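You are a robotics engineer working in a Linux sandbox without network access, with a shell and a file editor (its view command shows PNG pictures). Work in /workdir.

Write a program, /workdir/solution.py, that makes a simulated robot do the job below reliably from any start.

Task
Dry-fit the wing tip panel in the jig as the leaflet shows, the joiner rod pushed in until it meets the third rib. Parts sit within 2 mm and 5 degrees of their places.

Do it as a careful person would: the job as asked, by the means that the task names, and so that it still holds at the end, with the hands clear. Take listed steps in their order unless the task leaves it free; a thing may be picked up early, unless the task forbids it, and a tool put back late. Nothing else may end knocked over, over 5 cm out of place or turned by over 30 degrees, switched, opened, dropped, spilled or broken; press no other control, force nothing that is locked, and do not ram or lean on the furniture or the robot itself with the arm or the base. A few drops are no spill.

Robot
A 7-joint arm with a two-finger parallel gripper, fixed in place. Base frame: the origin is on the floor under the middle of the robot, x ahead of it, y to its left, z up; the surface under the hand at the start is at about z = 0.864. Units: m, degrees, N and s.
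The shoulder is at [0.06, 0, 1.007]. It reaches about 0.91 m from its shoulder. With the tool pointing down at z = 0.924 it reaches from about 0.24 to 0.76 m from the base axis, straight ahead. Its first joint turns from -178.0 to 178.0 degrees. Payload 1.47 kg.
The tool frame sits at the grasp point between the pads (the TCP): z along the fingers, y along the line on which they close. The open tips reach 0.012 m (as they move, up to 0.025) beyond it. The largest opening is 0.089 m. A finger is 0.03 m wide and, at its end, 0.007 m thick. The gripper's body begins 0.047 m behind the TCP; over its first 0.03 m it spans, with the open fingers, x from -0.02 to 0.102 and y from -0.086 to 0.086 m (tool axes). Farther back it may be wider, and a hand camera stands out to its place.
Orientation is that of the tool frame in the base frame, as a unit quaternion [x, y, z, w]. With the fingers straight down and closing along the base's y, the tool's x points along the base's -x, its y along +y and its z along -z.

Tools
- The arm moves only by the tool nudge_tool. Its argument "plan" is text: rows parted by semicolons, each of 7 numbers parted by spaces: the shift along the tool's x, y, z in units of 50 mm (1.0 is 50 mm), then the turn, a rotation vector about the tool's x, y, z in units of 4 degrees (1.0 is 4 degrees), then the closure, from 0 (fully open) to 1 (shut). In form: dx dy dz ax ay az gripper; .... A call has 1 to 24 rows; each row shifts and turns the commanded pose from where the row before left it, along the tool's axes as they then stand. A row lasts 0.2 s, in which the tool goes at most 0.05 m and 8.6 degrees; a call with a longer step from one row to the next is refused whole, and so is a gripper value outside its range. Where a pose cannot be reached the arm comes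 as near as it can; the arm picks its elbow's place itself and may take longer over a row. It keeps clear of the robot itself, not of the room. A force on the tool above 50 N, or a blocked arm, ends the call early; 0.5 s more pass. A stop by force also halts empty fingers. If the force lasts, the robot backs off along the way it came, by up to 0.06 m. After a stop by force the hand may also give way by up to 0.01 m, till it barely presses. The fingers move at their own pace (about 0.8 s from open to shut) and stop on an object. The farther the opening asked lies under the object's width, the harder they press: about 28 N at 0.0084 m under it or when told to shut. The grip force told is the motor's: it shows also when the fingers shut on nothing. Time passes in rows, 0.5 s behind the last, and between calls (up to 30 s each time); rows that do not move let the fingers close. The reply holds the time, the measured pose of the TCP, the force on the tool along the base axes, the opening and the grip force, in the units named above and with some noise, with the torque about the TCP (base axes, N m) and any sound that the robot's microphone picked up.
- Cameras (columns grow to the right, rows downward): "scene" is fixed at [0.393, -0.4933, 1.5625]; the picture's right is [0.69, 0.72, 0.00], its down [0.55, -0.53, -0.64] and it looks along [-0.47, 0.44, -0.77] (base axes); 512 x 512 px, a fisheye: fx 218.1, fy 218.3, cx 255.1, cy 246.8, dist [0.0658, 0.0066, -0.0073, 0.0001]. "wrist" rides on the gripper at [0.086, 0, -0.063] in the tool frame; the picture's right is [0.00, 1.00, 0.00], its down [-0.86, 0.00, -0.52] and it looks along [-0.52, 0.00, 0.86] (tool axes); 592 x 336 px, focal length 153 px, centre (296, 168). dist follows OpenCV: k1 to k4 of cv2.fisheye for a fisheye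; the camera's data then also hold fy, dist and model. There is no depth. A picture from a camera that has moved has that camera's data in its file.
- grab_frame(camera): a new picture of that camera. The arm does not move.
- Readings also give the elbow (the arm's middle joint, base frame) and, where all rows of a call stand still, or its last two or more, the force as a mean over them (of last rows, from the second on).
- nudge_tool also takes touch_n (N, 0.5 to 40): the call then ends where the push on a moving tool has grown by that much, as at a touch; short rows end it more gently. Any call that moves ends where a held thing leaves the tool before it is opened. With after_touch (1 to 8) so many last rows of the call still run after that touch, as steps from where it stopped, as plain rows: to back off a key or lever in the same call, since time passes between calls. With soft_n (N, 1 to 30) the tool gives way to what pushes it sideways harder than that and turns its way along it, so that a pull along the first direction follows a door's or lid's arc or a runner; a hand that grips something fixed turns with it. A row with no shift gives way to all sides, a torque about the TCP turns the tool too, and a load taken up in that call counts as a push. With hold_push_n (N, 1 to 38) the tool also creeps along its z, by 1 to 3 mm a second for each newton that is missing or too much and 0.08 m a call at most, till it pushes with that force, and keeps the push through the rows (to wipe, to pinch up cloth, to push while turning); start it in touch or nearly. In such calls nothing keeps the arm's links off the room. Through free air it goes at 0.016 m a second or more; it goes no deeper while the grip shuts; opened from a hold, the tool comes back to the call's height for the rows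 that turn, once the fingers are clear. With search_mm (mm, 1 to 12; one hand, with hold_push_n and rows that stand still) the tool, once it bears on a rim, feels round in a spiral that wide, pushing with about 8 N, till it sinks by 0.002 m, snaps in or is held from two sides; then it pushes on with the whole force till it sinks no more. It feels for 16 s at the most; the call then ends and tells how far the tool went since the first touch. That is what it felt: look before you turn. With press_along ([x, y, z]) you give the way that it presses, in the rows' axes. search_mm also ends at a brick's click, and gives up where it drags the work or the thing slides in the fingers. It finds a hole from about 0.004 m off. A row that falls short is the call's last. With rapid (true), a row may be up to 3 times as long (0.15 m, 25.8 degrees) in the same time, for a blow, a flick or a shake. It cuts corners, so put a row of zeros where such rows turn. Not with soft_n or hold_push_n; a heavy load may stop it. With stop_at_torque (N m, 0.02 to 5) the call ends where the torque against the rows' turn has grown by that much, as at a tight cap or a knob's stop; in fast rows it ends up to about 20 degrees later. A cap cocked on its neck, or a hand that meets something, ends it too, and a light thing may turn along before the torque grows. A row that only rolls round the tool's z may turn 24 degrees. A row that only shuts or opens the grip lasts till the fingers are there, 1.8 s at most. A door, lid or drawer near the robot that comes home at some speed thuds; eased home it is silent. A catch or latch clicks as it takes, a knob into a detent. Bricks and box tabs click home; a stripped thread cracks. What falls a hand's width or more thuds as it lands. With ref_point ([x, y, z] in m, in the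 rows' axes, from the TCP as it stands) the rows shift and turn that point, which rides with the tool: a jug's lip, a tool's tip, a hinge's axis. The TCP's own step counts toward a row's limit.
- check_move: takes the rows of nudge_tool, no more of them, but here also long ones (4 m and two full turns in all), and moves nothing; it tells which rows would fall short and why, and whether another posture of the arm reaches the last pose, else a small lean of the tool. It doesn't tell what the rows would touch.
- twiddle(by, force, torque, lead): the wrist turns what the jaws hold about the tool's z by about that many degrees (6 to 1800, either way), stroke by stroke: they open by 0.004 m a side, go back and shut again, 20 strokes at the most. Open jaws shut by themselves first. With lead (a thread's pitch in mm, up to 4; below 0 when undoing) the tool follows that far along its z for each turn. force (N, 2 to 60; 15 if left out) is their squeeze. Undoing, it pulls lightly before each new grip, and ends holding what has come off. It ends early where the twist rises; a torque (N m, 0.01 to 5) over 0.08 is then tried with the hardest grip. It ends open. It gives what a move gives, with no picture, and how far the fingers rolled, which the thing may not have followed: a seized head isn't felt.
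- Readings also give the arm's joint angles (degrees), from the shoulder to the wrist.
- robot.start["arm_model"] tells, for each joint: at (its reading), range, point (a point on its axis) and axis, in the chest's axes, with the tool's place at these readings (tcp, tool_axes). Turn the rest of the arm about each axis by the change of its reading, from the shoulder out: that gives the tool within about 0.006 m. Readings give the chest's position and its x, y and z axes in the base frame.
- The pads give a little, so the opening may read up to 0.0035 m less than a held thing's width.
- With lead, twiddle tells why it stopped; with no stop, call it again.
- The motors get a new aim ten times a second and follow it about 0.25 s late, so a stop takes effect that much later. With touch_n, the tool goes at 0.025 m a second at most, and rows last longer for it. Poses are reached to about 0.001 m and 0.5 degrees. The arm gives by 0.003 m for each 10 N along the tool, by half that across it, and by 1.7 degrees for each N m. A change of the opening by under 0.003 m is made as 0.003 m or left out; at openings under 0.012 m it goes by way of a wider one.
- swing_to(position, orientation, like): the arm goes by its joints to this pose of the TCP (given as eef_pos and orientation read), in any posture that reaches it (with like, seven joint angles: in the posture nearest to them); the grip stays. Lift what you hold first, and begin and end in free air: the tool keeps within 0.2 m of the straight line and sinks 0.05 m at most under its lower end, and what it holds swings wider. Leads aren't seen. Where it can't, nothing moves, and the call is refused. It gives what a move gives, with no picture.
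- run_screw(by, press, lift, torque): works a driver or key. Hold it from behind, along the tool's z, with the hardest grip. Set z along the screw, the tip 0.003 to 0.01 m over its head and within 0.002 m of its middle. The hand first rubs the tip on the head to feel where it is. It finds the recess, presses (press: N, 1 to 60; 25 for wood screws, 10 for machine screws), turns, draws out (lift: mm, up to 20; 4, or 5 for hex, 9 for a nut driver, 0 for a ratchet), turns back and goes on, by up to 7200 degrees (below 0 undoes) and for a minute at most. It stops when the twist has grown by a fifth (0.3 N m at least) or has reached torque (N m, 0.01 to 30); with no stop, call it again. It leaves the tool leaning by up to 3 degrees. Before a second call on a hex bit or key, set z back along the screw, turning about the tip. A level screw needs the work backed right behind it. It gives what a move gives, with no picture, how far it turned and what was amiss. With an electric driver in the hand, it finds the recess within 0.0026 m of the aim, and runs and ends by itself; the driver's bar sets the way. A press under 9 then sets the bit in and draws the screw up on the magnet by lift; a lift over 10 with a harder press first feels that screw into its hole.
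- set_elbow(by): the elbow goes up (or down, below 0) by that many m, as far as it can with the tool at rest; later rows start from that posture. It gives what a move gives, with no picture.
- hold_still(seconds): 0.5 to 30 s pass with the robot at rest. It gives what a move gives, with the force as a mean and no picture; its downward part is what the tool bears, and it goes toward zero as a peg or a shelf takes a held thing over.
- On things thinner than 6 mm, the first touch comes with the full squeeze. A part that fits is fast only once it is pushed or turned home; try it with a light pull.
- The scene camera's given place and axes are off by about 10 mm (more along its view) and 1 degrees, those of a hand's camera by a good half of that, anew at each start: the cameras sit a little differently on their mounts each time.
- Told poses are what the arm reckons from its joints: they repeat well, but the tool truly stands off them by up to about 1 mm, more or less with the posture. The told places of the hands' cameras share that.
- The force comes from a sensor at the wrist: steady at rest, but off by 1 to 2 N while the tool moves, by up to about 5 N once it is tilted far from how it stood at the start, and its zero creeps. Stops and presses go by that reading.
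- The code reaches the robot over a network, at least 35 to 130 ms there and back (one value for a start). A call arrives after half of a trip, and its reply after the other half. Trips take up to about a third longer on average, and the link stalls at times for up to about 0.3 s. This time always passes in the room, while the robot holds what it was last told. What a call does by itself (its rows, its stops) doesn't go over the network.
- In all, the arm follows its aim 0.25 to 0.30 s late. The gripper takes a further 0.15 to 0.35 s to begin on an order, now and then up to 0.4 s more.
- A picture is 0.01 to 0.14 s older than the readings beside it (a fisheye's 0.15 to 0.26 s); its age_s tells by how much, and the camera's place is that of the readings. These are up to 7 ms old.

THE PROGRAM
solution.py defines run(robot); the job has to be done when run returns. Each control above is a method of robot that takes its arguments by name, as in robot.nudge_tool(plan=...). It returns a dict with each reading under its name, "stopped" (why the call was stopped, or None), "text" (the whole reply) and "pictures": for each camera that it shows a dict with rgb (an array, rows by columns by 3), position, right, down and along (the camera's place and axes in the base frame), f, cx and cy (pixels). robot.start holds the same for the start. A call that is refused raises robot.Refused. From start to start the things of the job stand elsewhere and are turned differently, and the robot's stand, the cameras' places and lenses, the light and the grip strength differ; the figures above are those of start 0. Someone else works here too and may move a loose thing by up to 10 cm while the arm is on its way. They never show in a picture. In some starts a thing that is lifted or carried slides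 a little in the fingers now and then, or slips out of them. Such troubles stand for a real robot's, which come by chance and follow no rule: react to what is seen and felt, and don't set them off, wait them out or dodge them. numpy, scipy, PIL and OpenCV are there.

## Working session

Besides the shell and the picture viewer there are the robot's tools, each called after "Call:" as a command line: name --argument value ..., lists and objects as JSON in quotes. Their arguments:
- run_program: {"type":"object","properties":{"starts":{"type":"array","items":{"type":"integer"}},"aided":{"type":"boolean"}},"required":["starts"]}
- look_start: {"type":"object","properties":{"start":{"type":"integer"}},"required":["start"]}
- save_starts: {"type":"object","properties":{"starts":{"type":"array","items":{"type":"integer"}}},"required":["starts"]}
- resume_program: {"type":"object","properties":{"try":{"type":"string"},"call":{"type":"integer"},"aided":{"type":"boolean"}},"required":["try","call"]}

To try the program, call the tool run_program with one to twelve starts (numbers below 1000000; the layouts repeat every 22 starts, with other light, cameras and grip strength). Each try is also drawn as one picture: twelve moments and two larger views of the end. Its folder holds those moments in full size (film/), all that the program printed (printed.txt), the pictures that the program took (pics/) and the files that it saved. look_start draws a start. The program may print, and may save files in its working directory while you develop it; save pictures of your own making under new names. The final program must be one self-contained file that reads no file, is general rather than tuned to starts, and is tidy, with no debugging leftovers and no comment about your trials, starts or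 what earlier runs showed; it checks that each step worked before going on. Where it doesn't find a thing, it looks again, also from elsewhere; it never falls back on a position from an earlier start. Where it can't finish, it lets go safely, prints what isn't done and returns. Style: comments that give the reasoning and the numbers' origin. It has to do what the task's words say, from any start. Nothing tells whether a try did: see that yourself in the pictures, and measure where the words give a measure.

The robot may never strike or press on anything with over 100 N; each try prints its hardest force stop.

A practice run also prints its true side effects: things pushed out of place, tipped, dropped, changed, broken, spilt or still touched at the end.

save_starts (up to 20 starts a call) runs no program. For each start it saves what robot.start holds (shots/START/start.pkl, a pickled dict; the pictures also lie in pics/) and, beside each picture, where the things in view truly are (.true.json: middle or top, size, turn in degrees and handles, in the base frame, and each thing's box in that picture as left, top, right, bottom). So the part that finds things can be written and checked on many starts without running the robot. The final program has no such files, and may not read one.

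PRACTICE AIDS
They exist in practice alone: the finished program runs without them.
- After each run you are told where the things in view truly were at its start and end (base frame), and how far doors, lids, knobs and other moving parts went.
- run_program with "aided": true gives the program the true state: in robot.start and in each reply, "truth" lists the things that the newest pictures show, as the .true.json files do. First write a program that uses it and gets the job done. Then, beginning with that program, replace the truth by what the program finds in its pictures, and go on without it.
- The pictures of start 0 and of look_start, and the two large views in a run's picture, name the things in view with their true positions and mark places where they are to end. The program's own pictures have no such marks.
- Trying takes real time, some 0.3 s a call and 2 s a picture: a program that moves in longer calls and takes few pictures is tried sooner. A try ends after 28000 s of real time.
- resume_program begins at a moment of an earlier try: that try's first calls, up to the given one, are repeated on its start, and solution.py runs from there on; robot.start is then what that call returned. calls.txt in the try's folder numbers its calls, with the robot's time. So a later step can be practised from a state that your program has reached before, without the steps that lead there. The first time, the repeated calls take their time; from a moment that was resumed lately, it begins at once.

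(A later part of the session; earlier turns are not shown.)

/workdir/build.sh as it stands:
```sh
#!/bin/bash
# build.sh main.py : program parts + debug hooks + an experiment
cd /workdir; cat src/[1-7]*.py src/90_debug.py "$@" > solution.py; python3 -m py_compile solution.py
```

Call:
run_program --starts '[1,2,3,5,6,9]' --aided true

```text
start 1: the program ran to its end; ended at 163 s after 101 calls; force stops 0; side effects: none; picture: runs/022_start1/film.png
truly, at the start (base frame, m): slotted main spar middle [0.308, 0.372, 0.884], turned -48.0 degrees; notched trailing edge middle [0.333, 0.395, 0.886], turned -48.0 degrees; bored root rib middle [0.664, 0.244, 0.886], turned -30.0 degrees; bored root rib middle [0.591, 0.286, 0.886], turned -30.0 degrees; outer rib middle [0.567, 0.3, 0.886], turned -30.0 degrees; outer rib middle [0.615, 0.272, 0.886], turned -30.0 degrees; outer rib middle [0.64, 0.258, 0.886], turned -30.0 degrees; outer rib middle [0.688, 0.23, 0.886], turned -30.0 degrees; slotted tip block middle [0.112, 0.791, 0.877], turned 35.0 degrees; leading edge dowel middle [0.273, 0.34, 0.883], turned -48.0 degrees; square top spar middle [0.29, 0.356, 0.883], turned -48.0 degrees; carbon joiner rod middle [0.069, 0.554, 0.884], turned -38.0 degrees
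truly, at the end (base frame, m): slotted main spar middle [0.385, 0.499, 0.889], turned -45.0 degrees; notched trailing edge middle [0.461, 0.574, 0.884], turned -45.0 degrees; bored root rib middle [0.664, 0.244, 0.886], turned -30.0 degrees; bored root rib middle [0.314, 0.605, 0.893], turned -45.0 degrees; outer rib middle [0.567, 0.3, 0.886], turned -30.0 degrees; outer rib middle [0.615, 0.272, 0.886], turned -30.0 degrees; outer rib middle [0.64, 0.258, 0.886], turned -30.0 degrees; outer rib middle [0.688, 0.23, 0.886], turned -30.0 degrees; slotted tip block middle [0.112, 0.791, 0.877], turned 35.0 degrees; leading edge dowel middle [0.273, 0.34, 0.883], turned -48.0 degrees; square top spar middle [0.29, 0.356, 0.883], turned -48.0 degrees; carbon joiner rod middle [0.069, 0.554, 0.884], turned -38.0 degrees; stick rest middle [0.306, 0.37, 0.873], turned -48.0 degrees; joiner rest middle [0.069, 0.555, 0.873], turned -38.0 degrees; upper right workbench drawer middle [0.354, 0.47, 0.72], slid to 0.0 (shut 0.0, open 0.3); wing panel leaflet middle [0.609, 0.652, 1.179], turned -46.0 degrees
truly, parts that move: upper right workbench drawer slides from 0 (shut) to 300 (open) mm: 0 at the start, 0 to 0 on the way, 0 at the end
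Trouble('the arm did not get through (out of reach)')

start 2: the program ran to its end; ended at 404 s after 285 calls; force stops 0; side effects: wj tip is still touched; picture: runs/022_start2/film.png
truly, at the start (base frame, m): slotted main spar middle [0.197, 0.34, 0.884], turned -48.0 degrees; notched trailing edge middle [0.223, 0.362, 0.886], turned -48.0 degrees; bored root rib middle [0.528, 0.238, 0.886], turned -36.0 degrees; bored root rib middle [0.46, 0.288, 0.886], turned -36.0 degrees; outer rib middle [0.437, 0.304, 0.886], turned -36.0 degrees; outer rib middle [0.483, 0.271, 0.886], turned -36.0 degrees; outer rib middle [0.506, 0.255, 0.886], turned -36.0 degrees; outer rib middle [0.551, 0.222, 0.886], turned -36.0 degrees; slotted tip block middle [0.075, 0.724, 0.877], turned 169.0 degrees; leading edge dowel middle [0.162, 0.308, 0.883], turned -48.0 degrees; square top spar middle [0.179, 0.324, 0.883], turned -48.0 degrees; carbon joiner rod middle [0.018, 0.508, 0.884], turned -59.0 degrees; stick rest middle [0.196, 0.338, 0.873], turned -48.0 degrees; wing panel leaflet middle [0.524, 0.61, 1.179], turned -45.0 degrees; joiner rest middle [0.018, 0.509, 0.873], turned -59.0 degrees; rib holder middle [0.493, 0.261, 0.872], turned -36.0 degrees
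truly, at the end (base frame, m): slotted main spar middle [0.279, 0.464, 0.889], turned -45.0 degrees; notched trailing edge middle [0.354, 0.539, 0.884], turned -45.0 degrees; bored root rib middle [0.243, 0.534, 0.893], turned -45.0 degrees; bored root rib middle [0.208, 0.569, 0.893], turned -45.0 degrees; outer rib middle [0.279, 0.499, 0.893], turned -45.0 degrees; outer rib middle [0.314, 0.463, 0.893], turned -45.0 degrees; outer rib middle [0.35, 0.428, 0.893], turned -45.0 degrees; outer rib middle [0.385, 0.393, 0.894], turned -44.0 degrees; slotted tip block middle [0.391, 0.384, 0.911], turned 135.0 degrees; leading edge dowel middle [0.162, 0.308, 0.883], turned -48.0 degrees; square top spar middle [0.18, 0.324, 0.883], turned -48.0 degrees; carbon joiner rod middle [0.018, 0.508, 0.884], turned -59.0 degrees; rib holder middle [0.494, 0.26, 0.872], turned -35.0 degrees; stick rest middle [0.196, 0.339, 0.873], turned -48.0 degrees; waxed paper carton middle [0.58, 0.467, 0.889], turned -51.0 degrees; upper right workbench drawer middle [0.248, 0.434, 0.72], slid to 0.0 (shut 0.0, open 0.3)
truly, parts that move: upper right workbench drawer slides from 0 (shut) to 300 (open) mm: 0 at the start, 0 to 0 on the way, 0 at the end; lower right workbench drawer slides from 0 (shut) to 300 (open) mm: 0 at the start, 0 to 0 on the way, 0 at the end
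Trouble('it does not go down')

start 3: the program ran to its end; ended at 370 s after 261 calls; force stops 0; side effects: wj rib5 is still touched; picture: runs/022_start3/film.png
truly, at the start (base frame, m): slotted main spar middle [0.116, 0.417, 0.884], turned -47.0 degrees; notched trailing edge middle [0.14, 0.44, 0.886], turned -47.0 degrees; bored root rib middle [0.479, 0.205, 0.886], turned -27.0 degrees; bored root rib middle [0.404, 0.243, 0.886], turned -27.0 degrees; outer rib middle [0.379, 0.256, 0.886], turned -27.0 degrees; outer rib middle [0.429, 0.231, 0.886], turned -27.0 degrees; outer rib middle [0.454, 0.218, 0.886], turned -27.0 degrees; outer rib middle [0.504, 0.193, 0.886], turned -27.0 degrees; slotted tip block middle [0.039, 0.669, 0.877], turned -143.0 degrees; leading edge dowel middle [0.081, 0.384, 0.883], turned -47.0 degrees; square top spar middle [0.098, 0.4, 0.883], turned -47.0 degrees; carbon joiner rod middle [-0.094, 0.614, 0.884], turned -58.0 degrees; rib holder middle [0.44, 0.222, 0.872], turned -27.0 degrees; wing panel leaflet middle [0.476, 0.646, 1.179], turned -45.0 degrees; waxed paper carton middle [0.544, 0.502, 0.889], turned -51.0 degrees; stick rest middle [0.114, 0.416, 0.873], turned -47.0 degrees
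truly, at the end (base frame, m): slotted main spar middle [0.244, 0.498, 0.889], turned -45.0 degrees; notched trailing edge middle [0.319, 0.574, 0.884], turned -45.0 degrees; bored root rib middle [0.209, 0.569, 0.893], turned -45.0 degrees; bored root rib middle [0.173, 0.604, 0.893], turned -45.0 degrees; outer rib middle [0.244, 0.534, 0.893], turned -45.0 degrees; outer rib middle [0.279, 0.498, 0.893], turned -45.0 degrees; outer rib middle [0.315, 0.463, 0.893], turned -45.0 degrees; outer rib middle [0.351, 0.428, 0.901], turned -44.0 degrees; slotted tip block middle [0.039, 0.669, 0.877], turned -143.0 degrees; leading edge dowel middle [0.081, 0.384, 0.883], turned -47.0 degrees; square top spar middle [0.098, 0.4, 0.883], turned -47.0 degrees; carbon joiner rod middle [-0.094, 0.614, 0.884], turned -58.0 degrees; waxed paper carton middle [0.544, 0.502, 0.889], turned -51.0 degrees; rib holder middle [0.438, 0.223, 0.872], turned -26.0 degrees; stick rest middle [0.114, 0.415, 0.873], turned -47.0 degrees; wing panel leaflet middle [0.476, 0.646, 1.179], turned -45.0 degrees
Trouble('it does not go down')

start 5: the program ran to its end; ended at 540 s after 390 calls; force stops 0; side effects: none; picture: runs/022_start5/film.png
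truly, at the start (base frame, m): slotted main spar middle [0.152, 0.383, 0.884], turned -38.0 degrees; notched trailing edge middle [0.173, 0.409, 0.886], turned -38.0 degrees; bored root rib middle [0.449, 0.129, 0.886], turned -65.0 degrees; bored root rib middle [0.414, 0.206, 0.886], turned -65.0 degrees; outer rib middle [0.402, 0.231, 0.886], turned -65.0 degrees; outer rib middle [0.425, 0.18, 0.886], turned -65.0 degrees; outer rib middle [0.437, 0.155, 0.886], turned -65.0 degrees; outer rib middle [0.46, 0.104, 0.886], turned -65.0 degrees; slotted tip block middle [0.07, 0.71, 0.877], turned -160.0 degrees; leading edge dowel middle [0.122, 0.346, 0.883], turned -38.0 degrees; square top spar middle [0.137, 0.364, 0.883], turned -38.0 degrees; carbon joiner rod middle [-0.051, 0.564, 0.884], turned -29.0 degrees; rib holder middle [0.429, 0.166, 0.872], turned -65.0 degrees
truly, at the end (base frame, m): slotted main spar middle [0.279, 0.463, 0.889], turned -45.0 degrees; notched trailing edge middle [0.355, 0.539, 0.884], turned -45.0 degrees; bored root rib middle [0.244, 0.534, 0.893], turned -45.0 degrees; bored root rib middle [0.209, 0.569, 0.893], turned -45.0 degrees; outer rib middle [0.28, 0.498, 0.893], turned -45.0 degrees; outer rib middle [0.315, 0.463, 0.893], turned -45.0 degrees; outer rib middle [0.35, 0.428, 0.893], turned -45.0 degrees; outer rib middle [0.385, 0.392, 0.893], turned -45.0 degrees; slotted tip block middle [0.391, 0.382, 0.893], turned -45.0 degrees; leading edge dowel middle [0.245, 0.442, 0.893], turned -45.0 degrees; square top spar middle [0.272, 0.47, 0.904], turned -45.0 degrees; carbon joiner rod middle [0.232, 0.545, 0.892], turned 135.0 degrees; stick rest middle [0.151, 0.381, 0.873], turned -39.0 degrees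; wing panel leaflet middle [0.511, 0.611, 1.179], turned -45.0 degrees; waxed paper carton middle [0.58, 0.467, 0.889], turned -51.0 degrees; rib holder middle [0.429, 0.166, 0.872], turned -65.0 degrees
truly, parts that move: upper right workbench drawer slides from 0 (shut) to 300 (open) mm: 0 at the start, 0 to 0 on the way, 0 at the end

start 6: the program ran to its end; ended at 122 s after 84 calls; force stops 0; side effects: wj trailing is still touched; picture: runs/022_start6/film.png
truly, at the start (base frame, m): slotted main spar middle [0.153, 0.453, 0.884], turned -38.0 degrees; notched trailing edge middle [0.174, 0.48, 0.886], turned -38.0 degrees; bored root rib middle [0.409, 0.267, 0.886], turned -48.0 degrees; bored root rib middle [0.353, 0.33, 0.886], turned -48.0 degrees; outer rib middle [0.334, 0.351, 0.886], turned -48.0 degrees; outer rib middle [0.371, 0.309, 0.886], turned -48.0 degrees; outer rib middle [0.39, 0.288, 0.886], turned -48.0 degrees; outer rib middle [0.427, 0.246, 0.886], turned -48.0 degrees; slotted tip block middle [0.032, 0.757, 0.877], turned 6.0 degrees; leading edge dowel middle [0.124, 0.416, 0.883], turned -38.0 degrees; square top spar middle [0.139, 0.434, 0.883], turned -38.0 degrees; carbon joiner rod middle [-0.068, 0.633, 0.884], turned -38.0 degrees; stick rest middle [0.152, 0.452, 0.873], turned -38.0 degrees; joiner rest middle [-0.068, 0.633, 0.873], turned -38.0 degrees; rib holder middle [0.379, 0.297, 0.872], turned -48.0 degrees; wing panel leaflet middle [0.476, 0.717, 1.179], turned -45.0 degrees
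truly, at the end (base frame, m): slotted main spar middle [0.244, 0.569, 0.889], turned -45.0 degrees; notched trailing edge middle [0.321, 0.646, 0.888], turned -45.0 degrees; bored root rib middle [0.409, 0.267, 0.886], turned -48.0 degrees; bored root rib middle [0.353, 0.33, 0.886], turned -48.0 degrees; outer rib middle [0.334, 0.351, 0.886], turned -48.0 degrees; outer rib middle [0.371, 0.309, 0.886], turned -48.0 degrees; outer rib middle [0.39, 0.288, 0.886], turned -48.0 degrees; outer rib middle [0.427, 0.246, 0.886], turned -48.0 degrees; slotted tip block middle [0.032, 0.757, 0.877], turned 6.0 degrees; leading edge dowel middle [0.124, 0.416, 0.883], turned -38.0 degrees; square top spar middle [0.139, 0.435, 0.883], turned -38.0 degrees; carbon joiner rod middle [-0.068, 0.633, 0.884], turned -38.0 degrees; waxed paper carton middle [0.544, 0.573, 0.889], turned -51.0 degrees; stick rest middle [0.152, 0.452, 0.873], turned -38.0 degrees; wing panel leaflet middle [0.476, 0.717, 1.179], turned -45.0 degrees; rib holder middle [0.379, 0.297, 0.872], turned -48.0 degrees
Trouble('it does not go down')

start 9: the program ran to its end; ended at 203 s after 130 calls; force stops 0; side effects: wj rib1 is still touched; picture: runs/022_start9/film.png
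truly, at the start (base frame, m): slotted main spar middle [0.289, 0.392, 0.884], turned -52.0 degrees; notched trailing edge middle [0.315, 0.413, 0.886], turned -52.0 degrees; bored root rib middle [0.582, 0.19, 0.886], turned -27.0 degrees; bored root rib middle [0.507, 0.228, 0.886], turned -27.0 degrees; outer rib middle [0.482, 0.241, 0.886], turned -27.0 degrees; outer rib middle [0.532, 0.216, 0.886], turned -27.0 degrees; outer rib middle [0.557, 0.203, 0.886], turned -27.0 degrees; outer rib middle [0.607, 0.178, 0.886], turned -27.0 degrees; slotted tip block middle [0.066, 0.771, 0.877], turned -99.0 degrees; leading edge dowel middle [0.251, 0.363, 0.883], turned -52.0 degrees; square top spar middle [0.27, 0.377, 0.883], turned -52.0 degrees; carbon joiner rod middle [0.152, 0.631, 0.884], turned -59.0 degrees; rib holder middle [0.543, 0.207, 0.872], turned -27.0 degrees
truly, at the end (base frame, m): slotted main spar middle [0.385, 0.499, 0.889], turned -45.0 degrees; notched trailing edge middle [0.461, 0.574, 0.884], turned -45.0 degrees; bored root rib middle [0.581, 0.19, 0.886], turned -27.0 degrees; bored root rib middle [0.314, 0.604, 0.893], turned -45.0 degrees; outer rib middle [0.482, 0.241, 0.886], turned -27.0 degrees; outer rib middle [0.531, 0.216, 0.886], turned -27.0 degrees; outer rib middle [0.556, 0.203, 0.886], turned -27.0 degrees; outer rib middle [0.606, 0.178, 0.886], turned -27.0 degrees; slotted tip block middle [0.066, 0.771, 0.877], turned -99.0 degrees; leading edge dowel middle [0.251, 0.363, 0.883], turned -52.0 degrees; square top spar middle [0.27, 0.377, 0.883], turned -52.0 degrees; carbon joiner rod middle [0.152, 0.631, 0.884], turned -59.0 degrees; joiner rest middle [0.153, 0.632, 0.873], turned -59.0 degrees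; stick rest middle [0.287, 0.391, 0.873], turned -52.0 degrees; balsa sheet middle [0.209, 0.945, 0.872], turned -43.0 degrees; wing panel leaflet middle [0.617, 0.646, 1.179], turned -45.0 degrees
Trouble('it does not go down')
```

```bash
cd /workdir; ls; wc -l src/*; cat go.sh; cat exp/e5.py; cat src/90_debug.py
```

```text
__pycache__
build.sh
dev
exp
go.sh
mont.py
pics
rect.py
runs
shots
solution.py
src
start0
v
  117 src/10_geometry.py
   84 src/20_kit.py
  281 src/30_vision.py
  136 src/40_arm.py
  156 src/50_job.py
  193 src/60_fit.py
   44 src/90_debug.py
 1011 total
#!/bin/bash
# go.sh [run state]: build, for a fresh start or for a resume; prints the call number
cd /workdir
if [ -n "$1" ]; then echo "RESUME = ('$1', '$2')" > /tmp/r.py; t=$(grep "KEEP $2 " runs/$1/notes.txt | awk '{print $4}'); awk -v t=$t '$2==t {print; exit}' runs/$1/calls.txt; else echo "RESUME = None" > /tmp/r.py; fi
./build.sh /tmp/r.py exp/${EXP:-e5}.py
def steps(job):
    S = [('survey', job.survey), ('spar', job.fit_spar), ('edge', job.fit_edge)]
    S += [(f'rib{k + 1}', lambda p=HELD_RIBS[slot], x=x: job.fit_rib(p, x)) for k, (slot, x) in enumerate(zip((1, 4, 0, 2, 3, 5), STATIONS))]
    S += [('block', job.fit_block), ('nose', lambda: job.fit_stick(NOSE, frame(-10.5, -74, 13.5))), ('cap', lambda: job.fit_stick(CAP, frame(-10.5, -35, 21))), ('rod', job.fit_rod)]
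    return S
def run(robot):
    quiet()
    job = restore(robot, RESUME[0] + f'/state_{RESUME[1]}.pkl') if RESUME else Job(robot); arm = job.arm
    try:
        S = steps(job); names = [n for n, f in S]
        for name, f in S[names.index(RESUME[1]) + 1 if RESUME else 0:]:
            f(); LOG['jig'] = job.jig; keep(job, name)
        arm.set_opening(88); arm.travel(leaning(job.jig @ frame(0, -60, 110, 90)), job.bench + CLEAR); arm.look()
    except Exception as e: print(traceback.format_exc()); builtins.print(repr(e))
    dump()


# ---------------------------------------------------------------- debug
import pickle, os, time, traceback
np.set_printoptions(precision=2, suppress=True, linewidth=200)
LOG = dict(views=[], calls=[], notes=[])
def six(p): return np.r_[p[:3, 3], angles(p)]
_look = Arm.look
def look(self):
    got = {}; grab = self.robot.grab_frame
    class R:
        def grab_frame(s, **k): got.update(grab(**k)); return got
    robot, self.robot = self.robot, R()
    try: v = _look(self)
    finally: self.robot = robot
    c = self.camera
    LOG['views'].append(dict(hand=v.hand, opening=self.opening, mount=c.mount, focal=c.focal, centre=c.centre, told=c.told, call=len(LOG['calls']), truth=got.get('truth'), t=got.get('t')))
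    v.number = len(LOG['views']) - 1
    return v
Arm.look = look
_note = Arm.note
def note(self, reply):
    _note(self, reply)
    LOG['calls'].append({k: reply.get(k) for k in ('t', 'eef_pos', 'orientation', 'contact_force', 'torque', 'grip_width', 'grasp_force', 'joint angles', 'stopped', 'text')})
Arm.note = note
def dump(): pickle.dump(LOG, open('log.pkl', 'wb'))
def keep(job, name):
    st = dict(jig=job.jig, bench=job.bench, white=job.white, stands=job.stands, waiting=[p.name for p in job.waiting],
              fitted=[([p.name for p in PARTS if p.shape is b.shape][0], b.pose) for b in job.fitted], mount=job.arm.camera.mount, told=job.arm.camera.told,
              focal=job.arm.camera.focal, centre=job.arm.camera.centre, aim=job.arm.aim, closure=job.arm.closure, extra=getattr(job, 'extra', None))
    pickle.dump(st, open(f'state_{name}.pkl', 'wb')); print('KEEP', name, 't', job.arm.reply['t'])
def restore(robot, path):
    st = pickle.load(open('/workdir/runs/' + path, 'rb')); job = Job.__new__(Job); arm = job.arm = Arm.__new__(Arm)
    arm.robot = robot; arm.closure = st['closure']; arm.note(robot.start); arm.aim = st['aim']
    c = arm.camera = Camera.__new__(Camera); c.mount, c.told, c.focal, c.centre = st['mount'], st['told'], st['focal'], st['centre']
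    job.jig, job.bench, job.white, job.stands, job.extra = st['jig'], st['bench'], st['white'], st['stands'], st['extra']
    job.waiting = [p for p in PARTS if p.name in st['waiting']]
    job.fitted = [Body([p.shape for p in PARTS if p.name == n][0], pose) for n, pose in st['fitted']]
    arm.square_up(); return job
import builtins
def quiet():
    out = open('notes.txt', 'w')
    def say(*a): builtins.print(*[round(float(x), 2) if isinstance(x, (float, np.floating)) else x for x in a], file=out, flush=True)
    globals()['print'] = say
```

```bash
cd /workdir; cat src/10_geometry.py src/20_kit.py
```

```text
"""Dry-fits a model wing's tip panel in its jig, in the order of the leaflet.

Lengths are in mm and angles in degrees; a pose is a 4 x 4 matrix with its z axis up.
"""
from collections import namedtuple

import cv2
import numpy as np
from numpy.linalg import inv, norm
from scipy.spatial.transform import Rotation


class Trouble(Exception):
    """A step did not work out; the text says what was seen or felt."""


# ---------------------------------------------------------------- poses

def frame(x=0.0, y=0.0, z=0.0, yaw=0.0, pitch=0.0, roll=0.0):
    pose = np.eye(4)
    pose[:3, :3] = Rotation.from_euler("ZYX", [yaw, pitch, roll], degrees=True).as_matrix()
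    pose[:3, 3] = x, y, z
    return pose


def twist(six):
    """The pose for a shift and a rotation vector."""
    pose = np.eye(4)
    pose[:3, :3] = Rotation.from_rotvec(six[3:], degrees=True).as_matrix()
    pose[:3, 3] = six[:3]
    return pose


def untwist(pose):
    return np.r_[pose[:3, 3], Rotation.from_matrix(pose[:3, :3]).as_rotvec(degrees=True)]


def carry(pose, points):
    return np.asarray(points, float) @ pose[:3, :3].T + pose[:3, 3]


def angles(pose):
    """Yaw, pitch and roll, as frame takes them."""
    return Rotation.from_matrix(pose[:3, :3]).as_euler("ZYX", degrees=True)


def level(pose, z=None):
    """The same place and heading without any tilt."""
    return frame(pose[0, 3], pose[1, 3], pose[2, 3] if z is None else z, angles(pose)[0])


def wrap(angle):
    return (angle + 180) % 360 - 180


# ---------------------------------------------------------------- solids

class Prism:
    """An outline drawn out along one axis. The outline is given in the two axes that follow
    that one (y z, z x or x y); the far cap may slope along the outline's second axis."""

    def __init__(self, outline, axis, low, high, slope=0.0):
        flat = np.array(outline, float)
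        after = np.roll(flat, -1, axis=0)
        if np.sum(flat[:, 0] * after[:, 1] - flat[:, 1] * after[:, 0]) < 0:
            flat = flat[::-1]
        self.outline, self.low, self.high, self.slope = flat, low, high, slope
        self.sides = np.roll(flat, -1, axis=0) - flat
        self.order = [(axis + 1) % 3, (axis + 2) % 3, axis]

        count = len(flat)
        near = np.c_[flat, np.full(count, low)]
        far = np.c_[flat, high + slope * flat[:, 1]]
        out = np.c_[self.sides[:, 1], -self.sides[:, 0], np.zeros(count)]
        out /= norm(out, axis=1, keepdims=True)
        under, over = np.tile([0, 0, -1.0], (count, 1)), np.tile([0, -slope, 1.0], (count, 1))
        # An edge is its two ends and the normals of the two faces that meet in it.
        edges = np.vstack([np.stack([near, np.roll(near, -1, axis=0), out, under], axis=1),
                           np.stack([far, np.roll(far, -1, axis=0), out, over], axis=1),
                           np.stack([near, far, out, np.roll(out, 1, axis=0)], axis=1)])
        self.edges = edges[..., np.argsort(self.order)]
        self.bounds = np.array([near.min(axis=0), far.max(axis=0)])

    def blocks(self, starts, ways):
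        """Which of these rays pass through the solid."""
        starts, ways = starts[:, self.order], ways[:, self.order] + 1e-12
        spans = (self.bounds[:, None] - starts) / ways
        near = np.flatnonzero(np.maximum(spans.min(axis=0).max(axis=1), 0) < spans.max(axis=0).min(axis=1))
        blocked = np.zeros(len(starts), bool)
        if len(near):
            start, way = starts[near, None], ways[near, None]
            gap = self.outline - start[..., :2]
            across = way[..., 0] * self.sides[:, 1] - way[..., 1] * self.sides[:, 0] + 1e-12
            run = (gap[..., 0] * self.sides[:, 1] - gap[..., 1] * self.sides[:, 0]) / across
            share = (gap[..., 0] * way[..., 1] - gap[..., 1] * way[..., 0]) / across
            wall = (share >= 0) & (share < 1)
            hit = start + run[..., None] * way
            between = (hit[..., 2] > self.low) & (hit[..., 2] < self.high + self.slope * hit[..., 1])
            blocked[near] = (wall & between & (run > 0)).any(axis=1)
            # A cap is met inside the outline if an odd number of walls lies beyond that point.
            for height, slope in ((self.low, 0.0), (self.high, self.slope)):
                cap = (height + slope * start[..., 1] - start[..., 2]) / (way[..., 2] - slope * way[..., 1])
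                blocked[near] |= (cap[:, 0] > 0) & ((wall & (run > cap)).sum(axis=1) % 2 == 1)
        return blocked


def box(x0, x1, y0, y1, z0, z1):
    return Prism([(x0, y0), (x1, y0), (x1, y1), (x0, y1)], 2, z0, z1)


def round_bar(length, diameter):
    turn = np.radians(np.arange(0, 360, 15))
    return Prism(diameter / 2 * np.c_[np.cos(turn), np.sin(turn)], 0, -length / 2, length / 2)


# A shape is a list of prisms; a body is a shape at a pose.
Body = namedtuple("Body", "shape pose")


# ---------------------------------------------------------------- the kit
# All sizes were measured in close pictures of the parts. The jig's frame has its origin in the
# middle of the plan, x from root to tip and y from the leading to the trailing edge.

BENCH_Z = 864.0                  # the task's figure; the fingertips feel for the true height
BOARD = 16.3                     # the plan lies this far over the bench
CLEAR = 75.0                     # at this height over the bench a held part passes over the finished panel
STATIONS = (-125, -75, -25, 25, 75, 125)
SPAR_Y = -35.0
RIB_Y = -10.0                    # a rib's middle; its slot is 25 ahead of that
BORE = (-11.2, 12.6)             # y and z of the holes for the rod


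def clamp_jaw(x, side):
    section = [(1.8, 0), (11, 0), (11, 8.8), (3.3, 8.8), (1.8, 6.8)]
    return Prism([(SPAR_Y + side * y, z) for y, z in section], 0, x - 8, x + 8)


JIG = [box(-165, 165, -95, 95, -0.01, 0),
       box(-159.3, -148.1, -42.8, -27.2, 0, 25.7), box(-159.3, -148.1, -80.8, -67.2, 0, 17.7),
       box(-159.3, -148.1, 63.1, 79, 0, 4.5),
       box(148.1, 159.3, 29.1, 79, 0, 4.5), box(148.1, 159.3, -64.9, -23, 0, 9.7)]
for _x in (-100, 0, 100):
    JIG += [clamp_jaw(_x, 1), clamp_jaw(_x, -1),
            box(_x - 8, _x + 8, 52.1, 58.6, 0, 3.4), box(_x - 15, _x + 15, 85.6, 94.8, 0, 4.4)]


def notched(depth_from, depth_to):
    """The six notches along one side of a 295 mm stick, as (x, depth) corners."""
    corners = [(-147.5, depth_from)]
    for x in STATIONS:
        corners += [(x - 1.8, depth_from), (x - 1.8, depth_to), (x + 1.8, depth_to), (x + 1.8, depth_from)]
    return corners + [(147.5, depth_from)]


# Flat parts have their origin in the middle of the underside, round ones on the axis.
SPAR = [Prism([(z, x) for x, z in notched(18, 9)] + [(0, 147.5), (0, -147.5)], 1, -1.5, 1.5)]
TRAILING_EDGE = [Prism(notched(-13, -6.3) + [(147.5, 13), (-147.5, 13)], 2, 0, 4.5, slope=-7 / 26)]
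TOP_SPAR = [box(-136.5, 136.5, -3, 3, 0, 6)]
DOWEL = [round_bar(273, 6)]
ROD = [round_bar(130, 10)]

_CHIN = [(-45, 0), (-57, 0.6), (-66, 1.5), (-72.5, 4.6), (-75, 8.9), (-72.5, 12.6), (-67.4, 17)]
_CHEEK = [(-60.6, 20.5), (-55, 22.7), (-47, 24.8), (-38, 26.2), (-28.3, 26.9)]
_BACK = [(-21.7, 27), (-10, 26.4), (0, 25.2), (15, 22.6), (30, 19), (45, 14.8), (60, 10.2)]
RIB = [Prism(_CHIN + [(-67.4, 10.5), (-60.6, 10.5)] + _CHEEK + [(-28.3, 21), (-21.7, 21)] + _BACK
             + [(75, 5), (75, 0), (-23.3, 0), (-23.3, 9), (-26.7, 9), (-26.7, 0)], 0, -1.5, 1.5)]
# The tip block has the ribs' outline and origin, without the notches and the end of the tail.
TIP_BLOCK = [Prism(_CHIN + _CHEEK + _BACK + [(68, 7.8), (68, 0), (-23.1, 0), (-23.1, 18.5), (-26.9, 18.5), (-26.9, 0)],
                   0, -10, 10)]

# The three grey-blue stands, each with its origin on the bench.
RIB_HOLDER = [box(-90, 90, -65.2, 59.4, 0, 7.7), box(-90, 90, -51.5, -42, 7.7, 15.7), box(-90, 90, 29, 41, 7.7, 15.7)]
STICK_REST = [box(-80, 80, -54, 50, 0, 3), box(-80, -70, -54, 50, 3, 17.6), box(70, 80, -54, 50, 3, 17.6)]
_FORK = [(-17.3, 3), (17.3, 3), (17.3, 18), (5.5, 18), (5.5, 14.6), (-5.5, 14.6), (-5.5, 18), (-17.3, 18)]
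ROD_REST = [box(-45.3, 45.3, -17.3, 17.3, 0, 3), Prism(_FORK, 0, -45.3, -35.3), Prism(_FORK, 0, 35.3, 45.3)]

# A stand: its shape, the room that it takes with its parts, the size and height of the patch of colour
# that it makes from above, and how it may be turned against that patch. The tip block lies on the
# bare bench and is its own patch.
Stand = namedtuple("Stand", "name shape extent patch height yaws")
STICKS = Stand("stick rest", STICK_REST, (300, 115), (160, 90), 10, (0, 180))
RIBS = Stand("rib holder", RIB_HOLDER, (185, 155), (175, 120), 10, (0, 180))
JOINER = Stand("joiner rest", ROD_REST, (135, 40), (90, 35), 8, (0,))
BARE = Stand("tip block", [], (25, 155), (140, 20), 20, (90, 270))
STANDS = [STICKS, RIBS, JOINER, BARE]

# A part: where it lies on its stand, the hand's pose on it, and its width between the fingers.
Part = namedtuple("Part", "name shape stand stored grip width")
# Sticks are taken 50 mm from the jig's middle, where neither clamps nor ribs are in the way.
MAIN_SPAR = Part("main spar", SPAR, STICKS, frame(0, 0, 10.8), frame(-50, 0, 9.5, 180), 3)
EDGE = Part("trailing edge", TRAILING_EDGE, STICKS, frame(0, 33.9, 17.6), frame(50, 0, -1.2, 180), 26)
NOSE = Part("leading edge dowel", DOWEL, STICKS, frame(0, -46.9, 19.3), frame(roll=12) @ frame(-39.5, 0, -5, 180), 6)
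CAP = Part("top spar", TOP_SPAR, STICKS, frame(0, -23.9, 16.2), frame(-39.5, 0, -1, 180), 6)
# Ribs are taken just behind the slot, with the hand leaning 10 degrees to reach the root stations.
HELD_RIBS = [Part(f"rib {slot + 1} of the holder", RIB, RIBS, frame(28 * slot - 70, 0, 8.2),
                  frame(0, 0, 6, 90, -10), 3) for slot in range(6)]
# The block ends up against the last rib, so the fingers may take its crown only.
BLOCK = Part("tip block", TIP_BLOCK, BARE, frame(), frame(0, -22, 20.5, 90), 20)
# The rod is taken behind the fork of its rest, which lets it pass both bores in one grip.
JOINER_ROD = Part("joiner rod", ROD, JOINER, frame(0, 0, 19.6), frame(-63, 0, -5), 10)
PARTS = [MAIN_SPAR, EDGE, *HELD_RIBS, BLOCK, NOSE, CAP, JOINER_ROD]
```

```bash
cd /workdir; cat src/30_vision.py
```

```text
# ---------------------------------------------------------------- seeing

# The hand's frame stands upright between the fingertips, with x toward the camera.
# Nearly shut, the tips reach 25 mm beyond the tool frame, which points down.
TOOL = frame(z=25, roll=180)


def tip_height(opening):
    """How far the fingertips stand over the hand's origin; the fingers swing on an arc."""
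    return np.interp(opening, [0, 8, 13, 27, 36, 60, 89], [0.8, -0.1, -0.3, -0.1, 0.5, 4.5, 12.8])


def hand_shape(opening):
    """Fingers, links and palm, with a margin: what the hand hides from its own camera."""
    inner, tip = opening / 2 - 1, tip_height(opening) - 1.5
    side = [(inner, tip), (inner + 10, tip), (inner + 11, tip + 15), (inner + 17, tip + 20),
            (inner + 22, tip + 40), (95, 66), (95, 90), (inner, 90)]
    return [Prism([(sign * y, z) for y, z in side], 0, -17, 17) for sign in (1, -1)] + [box(-25, 25, -95, 95, 66, 120)]


def ramp(values, low, high):
    return np.clip((values - low) / (high - low), 0, 1)


def sample(image, pixels, method=cv2.INTER_LINEAR):
    pixels = np.clip(pixels, -10, 2000).astype(np.float32)
    return cv2.remap(image, pixels[..., 0], pixels[..., 1], method, borderMode=cv2.BORDER_REPLICATE)


class Camera:
    """The wrist camera's lens, and its place on the hand as told at first and as measured later."""

    def __init__(self, picture, hand):
        self.told = self.mount = inv(hand) @ self.told_pose(picture)
        self.focal = picture["f"]
        self.centre = np.array([picture["cx"], picture["cy"]]) - 0.5     # pixel middles count from 0

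    @staticmethod
    def told_pose(picture):
        pose = np.eye(4)
        axes = np.column_stack([picture["right"], picture["down"], picture["along"]])
        pose[:3, :3] = Rotation.from_matrix(axes).as_matrix()
        pose[:3, 3] = 1000 * np.array(picture["position"])
        return pose


class View:
    """One wrist picture and the pose of the hand that took it."""

    def __init__(self, camera, picture, hand, opening):
        self.camera, self.hand = camera, hand.copy()
        # The camera's axes are told with one more decimal than the tool's quaternion.
        self.hand[:3, :3] = (Camera.told_pose(picture) @ inv(camera.told))[:3, :3]
        self.image = picture["rgb"].astype(np.float32) / 255
        # The lens blurs the light itself, so only in linear values do edges keep their place.
        self.light = self.image ** 2.2
        self.gripper = Body(hand_shape(opening), self.hand)

    @property
    def eye(self):
        return self.hand @ self.camera.mount

    def pixels(self, points):
        local = carry(inv(self.eye), points)
        return local[..., :2] / np.maximum(local[..., 2:], 1e-3) * self.camera.focal + self.camera.centre

    def shows(self, points, bodies=()):
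        """Which points lie inside the picture, with neither the hand nor these bodies in the way."""
        pixels = self.pixels(points)
        shown = np.all((pixels > 4) & (pixels < np.array(self.image.shape[1::-1]) - 5), axis=1)
        for body in (self.gripper, *bodies):
            left = np.flatnonzero(shown)
            back = inv(body.pose)
            starts = carry(back, points[left])
            ways = carry(back, self.eye[:3, 3]) - starts
            ways /= norm(ways, axis=1, keepdims=True)
            for prism in body.shape:
                shown[left[prism.blocks(starts + 0.3 * ways, ways)]] = False
        return shown

    def outline(self, pose, parts, others=(), spacing=2.5):
        """Points on the edges that should show of the parts (bodies within the frame at pose),
        in that frame, and the edges' normals in the picture."""
        edges = []
        for part in parts:
            own = np.vstack([prism.edges for prism in part.shape]) @ part.pose[:3, :3].T
            own[:, :2] += part.pose[:3, 3]
            edges.append(own)
        edges = np.vstack(edges)
        ends = self.pixels(carry(pose, edges[:, :2]))
        counts = np.clip(norm(ends[:, 1] - ends[:, 0], axis=1) / spacing, 0.6, 150).round().astype(int)
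        edges = np.repeat(edges, counts, axis=0)
        share = np.concatenate([(np.arange(count) + 0.5) / count for count in counts])
        along = edges[:, 1] - edges[:, 0]
        points = edges[:, 0] + share[:, None] * along
        facing = np.einsum("nij,nj->ni", edges[:, 2:], carry(inv(pose), self.eye[:3, 3]) - points) > 0
        sharp = np.sum(edges[:, 2] * edges[:, 3], axis=1) < 0.6
        keep = np.flatnonzero((facing[:, 0] != facing[:, 1]) | (facing[:, 0] & sharp))
        placed = [Body(part.shape, pose @ part.pose) for part in parts]
        keep = keep[self.shows(carry(pose, points[keep]), [*placed, *others])]
        points, along = points[keep], along[keep]
        run = self.pixels(carry(pose, points + 0.01 * along)) - self.pixels(carry(pose, points))
        return points, run[:, ::-1] * [-1, 1] / (norm(run, axis=1, keepdims=True) + 1e-12)

    def nearest_edges(self, pixels, normals, reach):
        """How far along each normal the nearest good edge lies (px), and a weight for it."""
        steps = np.arange(-reach - 1, reach + 1.01, 0.25)
        line = pixels[:, None] + steps[:, None] * normals[:, None]
        aside = (normals[:, ::-1] * [-1, 1])[:, None]
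        profile = sum(sample(self.light, line + shift * aside, cv2.INTER_CUBIC) for shift in (-0.8, 0, 0.8)) / 3
        # Contrast counts relative to the brightness, since the arm's shadow is deep.
        bright = np.abs(profile).mean(axis=(1, 2))[:, None] + 1e-3
        contrast = norm(profile[:, 4:] - profile[:, :-4], axis=2) / (bright + 0.2 * np.sqrt(bright))
        before, peak, after, steps = contrast[:, :-2], contrast[:, 1:-1], contrast[:, 2:], steps[3:-3]
        merit = peak * ((peak >= before) & (peak > after)) * np.exp(-(steps / reach) ** 2)
        best = np.arange(len(pixels)), merit.argmax(axis=1)
        bend = np.minimum(before[best] - 2 * peak[best] + after[best], -1e-9)
        offsets = steps[best[1]] + np.clip(0.125 * (before[best] - after[best]) / bend, -0.25, 0.25)
        return offsets, ramp(peak[best], 0.1, 0.4) * (merit[best] > 0)

    def edge_strength(self, pixels, normals):
        """0 to 1: how clearly an edge with that normal runs through each pixel."""
        smooth = cv2.GaussianBlur(self.image, (0, 0), 0.6)
        scale = cv2.blur(self.image.mean(axis=2), (5, 5))[..., None] + 0.2
        dx, dy = (sample(cv2.Sobel(smooth, -1, *way, scale=1 / 8) / scale, pixels) for way in ((1, 0), (0, 1)))
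        nx, ny = normals.astype(np.float32).T[..., None]
        clear = np.maximum(norm(dx * nx + dy * ny, axis=-1) - norm(dy * nx - dx * ny, axis=-1), 0)
        return clear / (clear + 0.12)


def alone(shape):
    return [Body(shape, np.eye(4))]


def slopes(function, count):
    """The function's value at zero and its derivatives there, on a last axis."""
    value = function(np.zeros(count))
    return value, np.stack([(function(step) - value) / 0.01 for step in 0.01 * np.eye(count)], axis=-1)


def robust_step(residuals, jacobian, weights, scale, sigma, prior):
    """One weighted least squares step that outliers hardly pull on. The unknowns stand at
    prior and are held to zero with the spreads in sigma. Also gives the spreads that are left."""
    hold = 1 / np.maximum(sigma, 1e-4) ** 2
    step = np.zeros(len(hold))
    for _ in range(6):
        # An edge point is good to about 0.4 px, as neighbours share their errors.
        trust = weights / (1 + ((residuals - jacobian @ step) / scale) ** 2) / 0.4 ** 2
        matrix = jacobian.T @ (trust[:, None] * jacobian) + np.diag(hold)
        step = np.linalg.solve(matrix, jacobian.T @ (trust * residuals) - hold * prior)
    return step, np.sqrt(np.diag(inv(matrix)))


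Fit = namedtuple("Fit", "pose support spread")


def fit(views, pose, parts, sigma, others=(), reaches=(2, 1.5, 1.25)):
    """Moves a group of parts till their edges lie on those in the views. Sigma tells how far the
    pose may be off in its own axes; support is the share of the edges that were found."""
    guess, support, spread = pose, 0.0, np.array(sigma, float)
    for reach in reaches:
        found = []
        for view in views:
            points, normals = view.outline(pose, parts, others)
            if len(points):
                pixels, jacobian = slopes(lambda six: view.pixels(carry(pose @ twist(six), points)), 6)
                found.append((*view.nearest_edges(pixels, normals, reach), np.einsum("ni,nij->nj", normals, jacobian)))
        if sum(len(entry[0]) for entry in found) < 8:
            return Fit(guess, 0.0, np.array(sigma, float))
        offsets, weights, jacobian = map(np.concatenate, zip(*found))
        step, spread = robust_step(offsets, jacobian, weights, reach / 3, sigma, untwist(inv(guess) @ pose))
        pose = pose @ twist(step)
        support = np.mean((np.abs(offsets - jacobian @ step) < 0.7) & (weights > 0.2))
    return Fit(pose, support, spread)


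def comb(view, pose, parts, spans, steps, others=()):
    """Tries every pose on a grid round the given one, spans to either side in its own six axes.
    Gives the pose whose edges lie best on the picture's, and how well they do."""
    points, normals = view.outline(pose, parts, others)
    if len(points) < 8:
        return pose, 0.0
    every = len(points) // 350 + 1
    points, normals = points[::every], normals[::every]
    axes = [np.arange(-np.ceil(span / step), np.ceil(span / step) + 1) * step
            for span, step in zip(spans, np.broadcast_to(steps, 6))]
    grid = np.stack(np.meshgrid(*axes), axis=-1).reshape(-1, 6)
    scores = []
    for some in np.array_split(grid, len(grid) // 1500 + 1):
        turned = points @ Rotation.from_rotvec(some[:, 3:], degrees=True).as_matrix().transpose(0, 2, 1)
        scores.append(view.edge_strength(view.pixels(carry(pose, turned + some[:, None, :3])), normals).mean(axis=1))
    scores = np.concatenate(scores)
    return pose @ twist(grid[scores.argmax()]), scores.max()


class Map:
    """What a view shows of a level plane, as if seen from straight above."""
    CELL = 2.5

    def __init__(self, view, middle, radius):
        self.middle = np.array(middle, float)
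        ticks = np.arange(-int(radius / self.CELL), int(radius / self.CELL) + 1) * self.CELL
        self.points = self.middle + np.stack(np.meshgrid(ticks, ticks, [0.0]), axis=-1)[:, :, 0]
        self.shown = view.shows(self.points.reshape(-1, 3)).reshape(len(ticks), -1)
        self.rgb = sample(cv2.GaussianBlur(view.image, (0, 0), 0.5), view.pixels(self.points))

    def patches(self, likeness, length, width, count=3):
        """The best places for a rectangle that is alike inside and unlike round its rim, as
        (contrast, pose), with the pose's x along the length."""
        likeness = (likeness * self.shown).astype(np.float32)
        size, hub = likeness.shape, (len(likeness) // 2,) * 2
        inner = np.array([int(length / self.CELL) | 1, int(width / self.CELL) | 1])
        outer = inner + 10
        best, heading = np.full(size, -1.0), np.zeros(size)
        for yaw in range(0, 180, 3):
            turn = cv2.getRotationMatrix2D(hub, yaw, 1)
            turned = cv2.warpAffine(likeness, turn, size)
            inside, around = (cv2.boxFilter(turned, -1, cells.tolist(), normalize=False, borderType=cv2.BORDER_CONSTANT)
                              for cells in (inner, outer))
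            contrast = inside / inner.prod() - (around - inside) / (outer.prod() - inner.prod())
            contrast = cv2.warpAffine(contrast, turn, size, flags=cv2.INTER_LINEAR | cv2.WARP_INVERSE_MAP)
            heading[contrast > best] = yaw
            best = np.maximum(best, contrast)
        found = []
        for _ in range(count):
            cell = np.unravel_index(best.argmax(), size)
            found.append((best[cell], frame(*self.points[cell], heading[cell])))
            best[norm(self.points - self.points[cell], axis=2) < 0.6 * length] = -1
        return found


def blueness(rgb):
    """Blue over red: about 0.35 for the bench, 0.6 for balsa, 1 for paper and 1.3 for the stands."""
    return rgb[..., 2] / (rgb[..., 0] + 0.01)


def paper_white(rgb):
    return ramp(blueness(rgb), 0.72, 0.85) * ramp(rgb.min(axis=-1), 0.3, 0.5)


def stand_blue(rgb):
    """Grey-blue, with the gaps filled where ribs or sticks lie on it."""
    blue = cv2.blur(ramp(blueness(rgb), 1.0, 1.15) * ramp(rgb[..., 2], 0.12, 0.2), (2, 2))
    return cv2.morphologyEx(blue, cv2.MORPH_CLOSE, cv2.getStructuringElement(cv2.MORPH_ELLIPSE, (13, 13)))


def balsa_pale(rgb):
    return ramp(blueness(rgb), 0.42, 0.6) * ramp(-blueness(rgb), -0.9, -0.78) * ramp(rgb[..., 0], 0.2, 0.5)


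def calibrate(camera, views, seen, height):
    """Measures the camera's mount from views of the jig with the hand turned different
    ways. Seen holds the jig's pose as each view has it, height is the plan's as the fingertips
    felt it. Gives the jig's pose."""
    marks = []
    for view, pose in zip(views, seen):
        points, normals = view.outline(pose, alone(JIG))
        pixels = view.pixels(carry(pose, points))
        offsets, weights = view.nearest_edges(pixels, normals, 1.25)
        marks.append((points, normals, pixels + offsets[:, None] * normals, weights))
    mount, jig = camera.mount, level(seen[-1], height)

    def places(unknowns):
        camera.mount = mount @ twist(unknowns[:6])
        result = []
        for view, (points, normals, found, _), slip in zip(views, marks, unknowns[12:].reshape(-1, 6)):
            pose = view.hand @ twist(slip) @ inv(view.hand) @ jig @ twist(unknowns[6:12])
            result.append(np.sum((view.pixels(carry(pose, points)) - found) * normals, axis=1))
        return np.concatenate(result)

    # The mount is off by some 6 mm and 0.6 degrees, and the arm by about 0.4 mm in each posture.
    sigma = np.r_[[8] * 3, [1] * 3, 20, 20, 0.15, 0.2, 0.2, 5, np.tile([0.4] * 3 + [0.12] * 3, len(views))]
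    weights, unknowns = np.concatenate([mark[3] for mark in marks]), np.zeros(len(sigma))
    for scale in (30, 3, 0.5, 0.4):
        misses, jacobian = slopes(lambda change: places(unknowns + change), len(sigma))
        unknowns = unknowns + robust_step(-misses, jacobian, weights, scale, sigma, unknowns)[0]
    if np.median(np.abs(places(unknowns))) > 0.5:
        raise Trouble("the views of the jig do not agree")
    return jig @ twist(unknowns[6:12])
```

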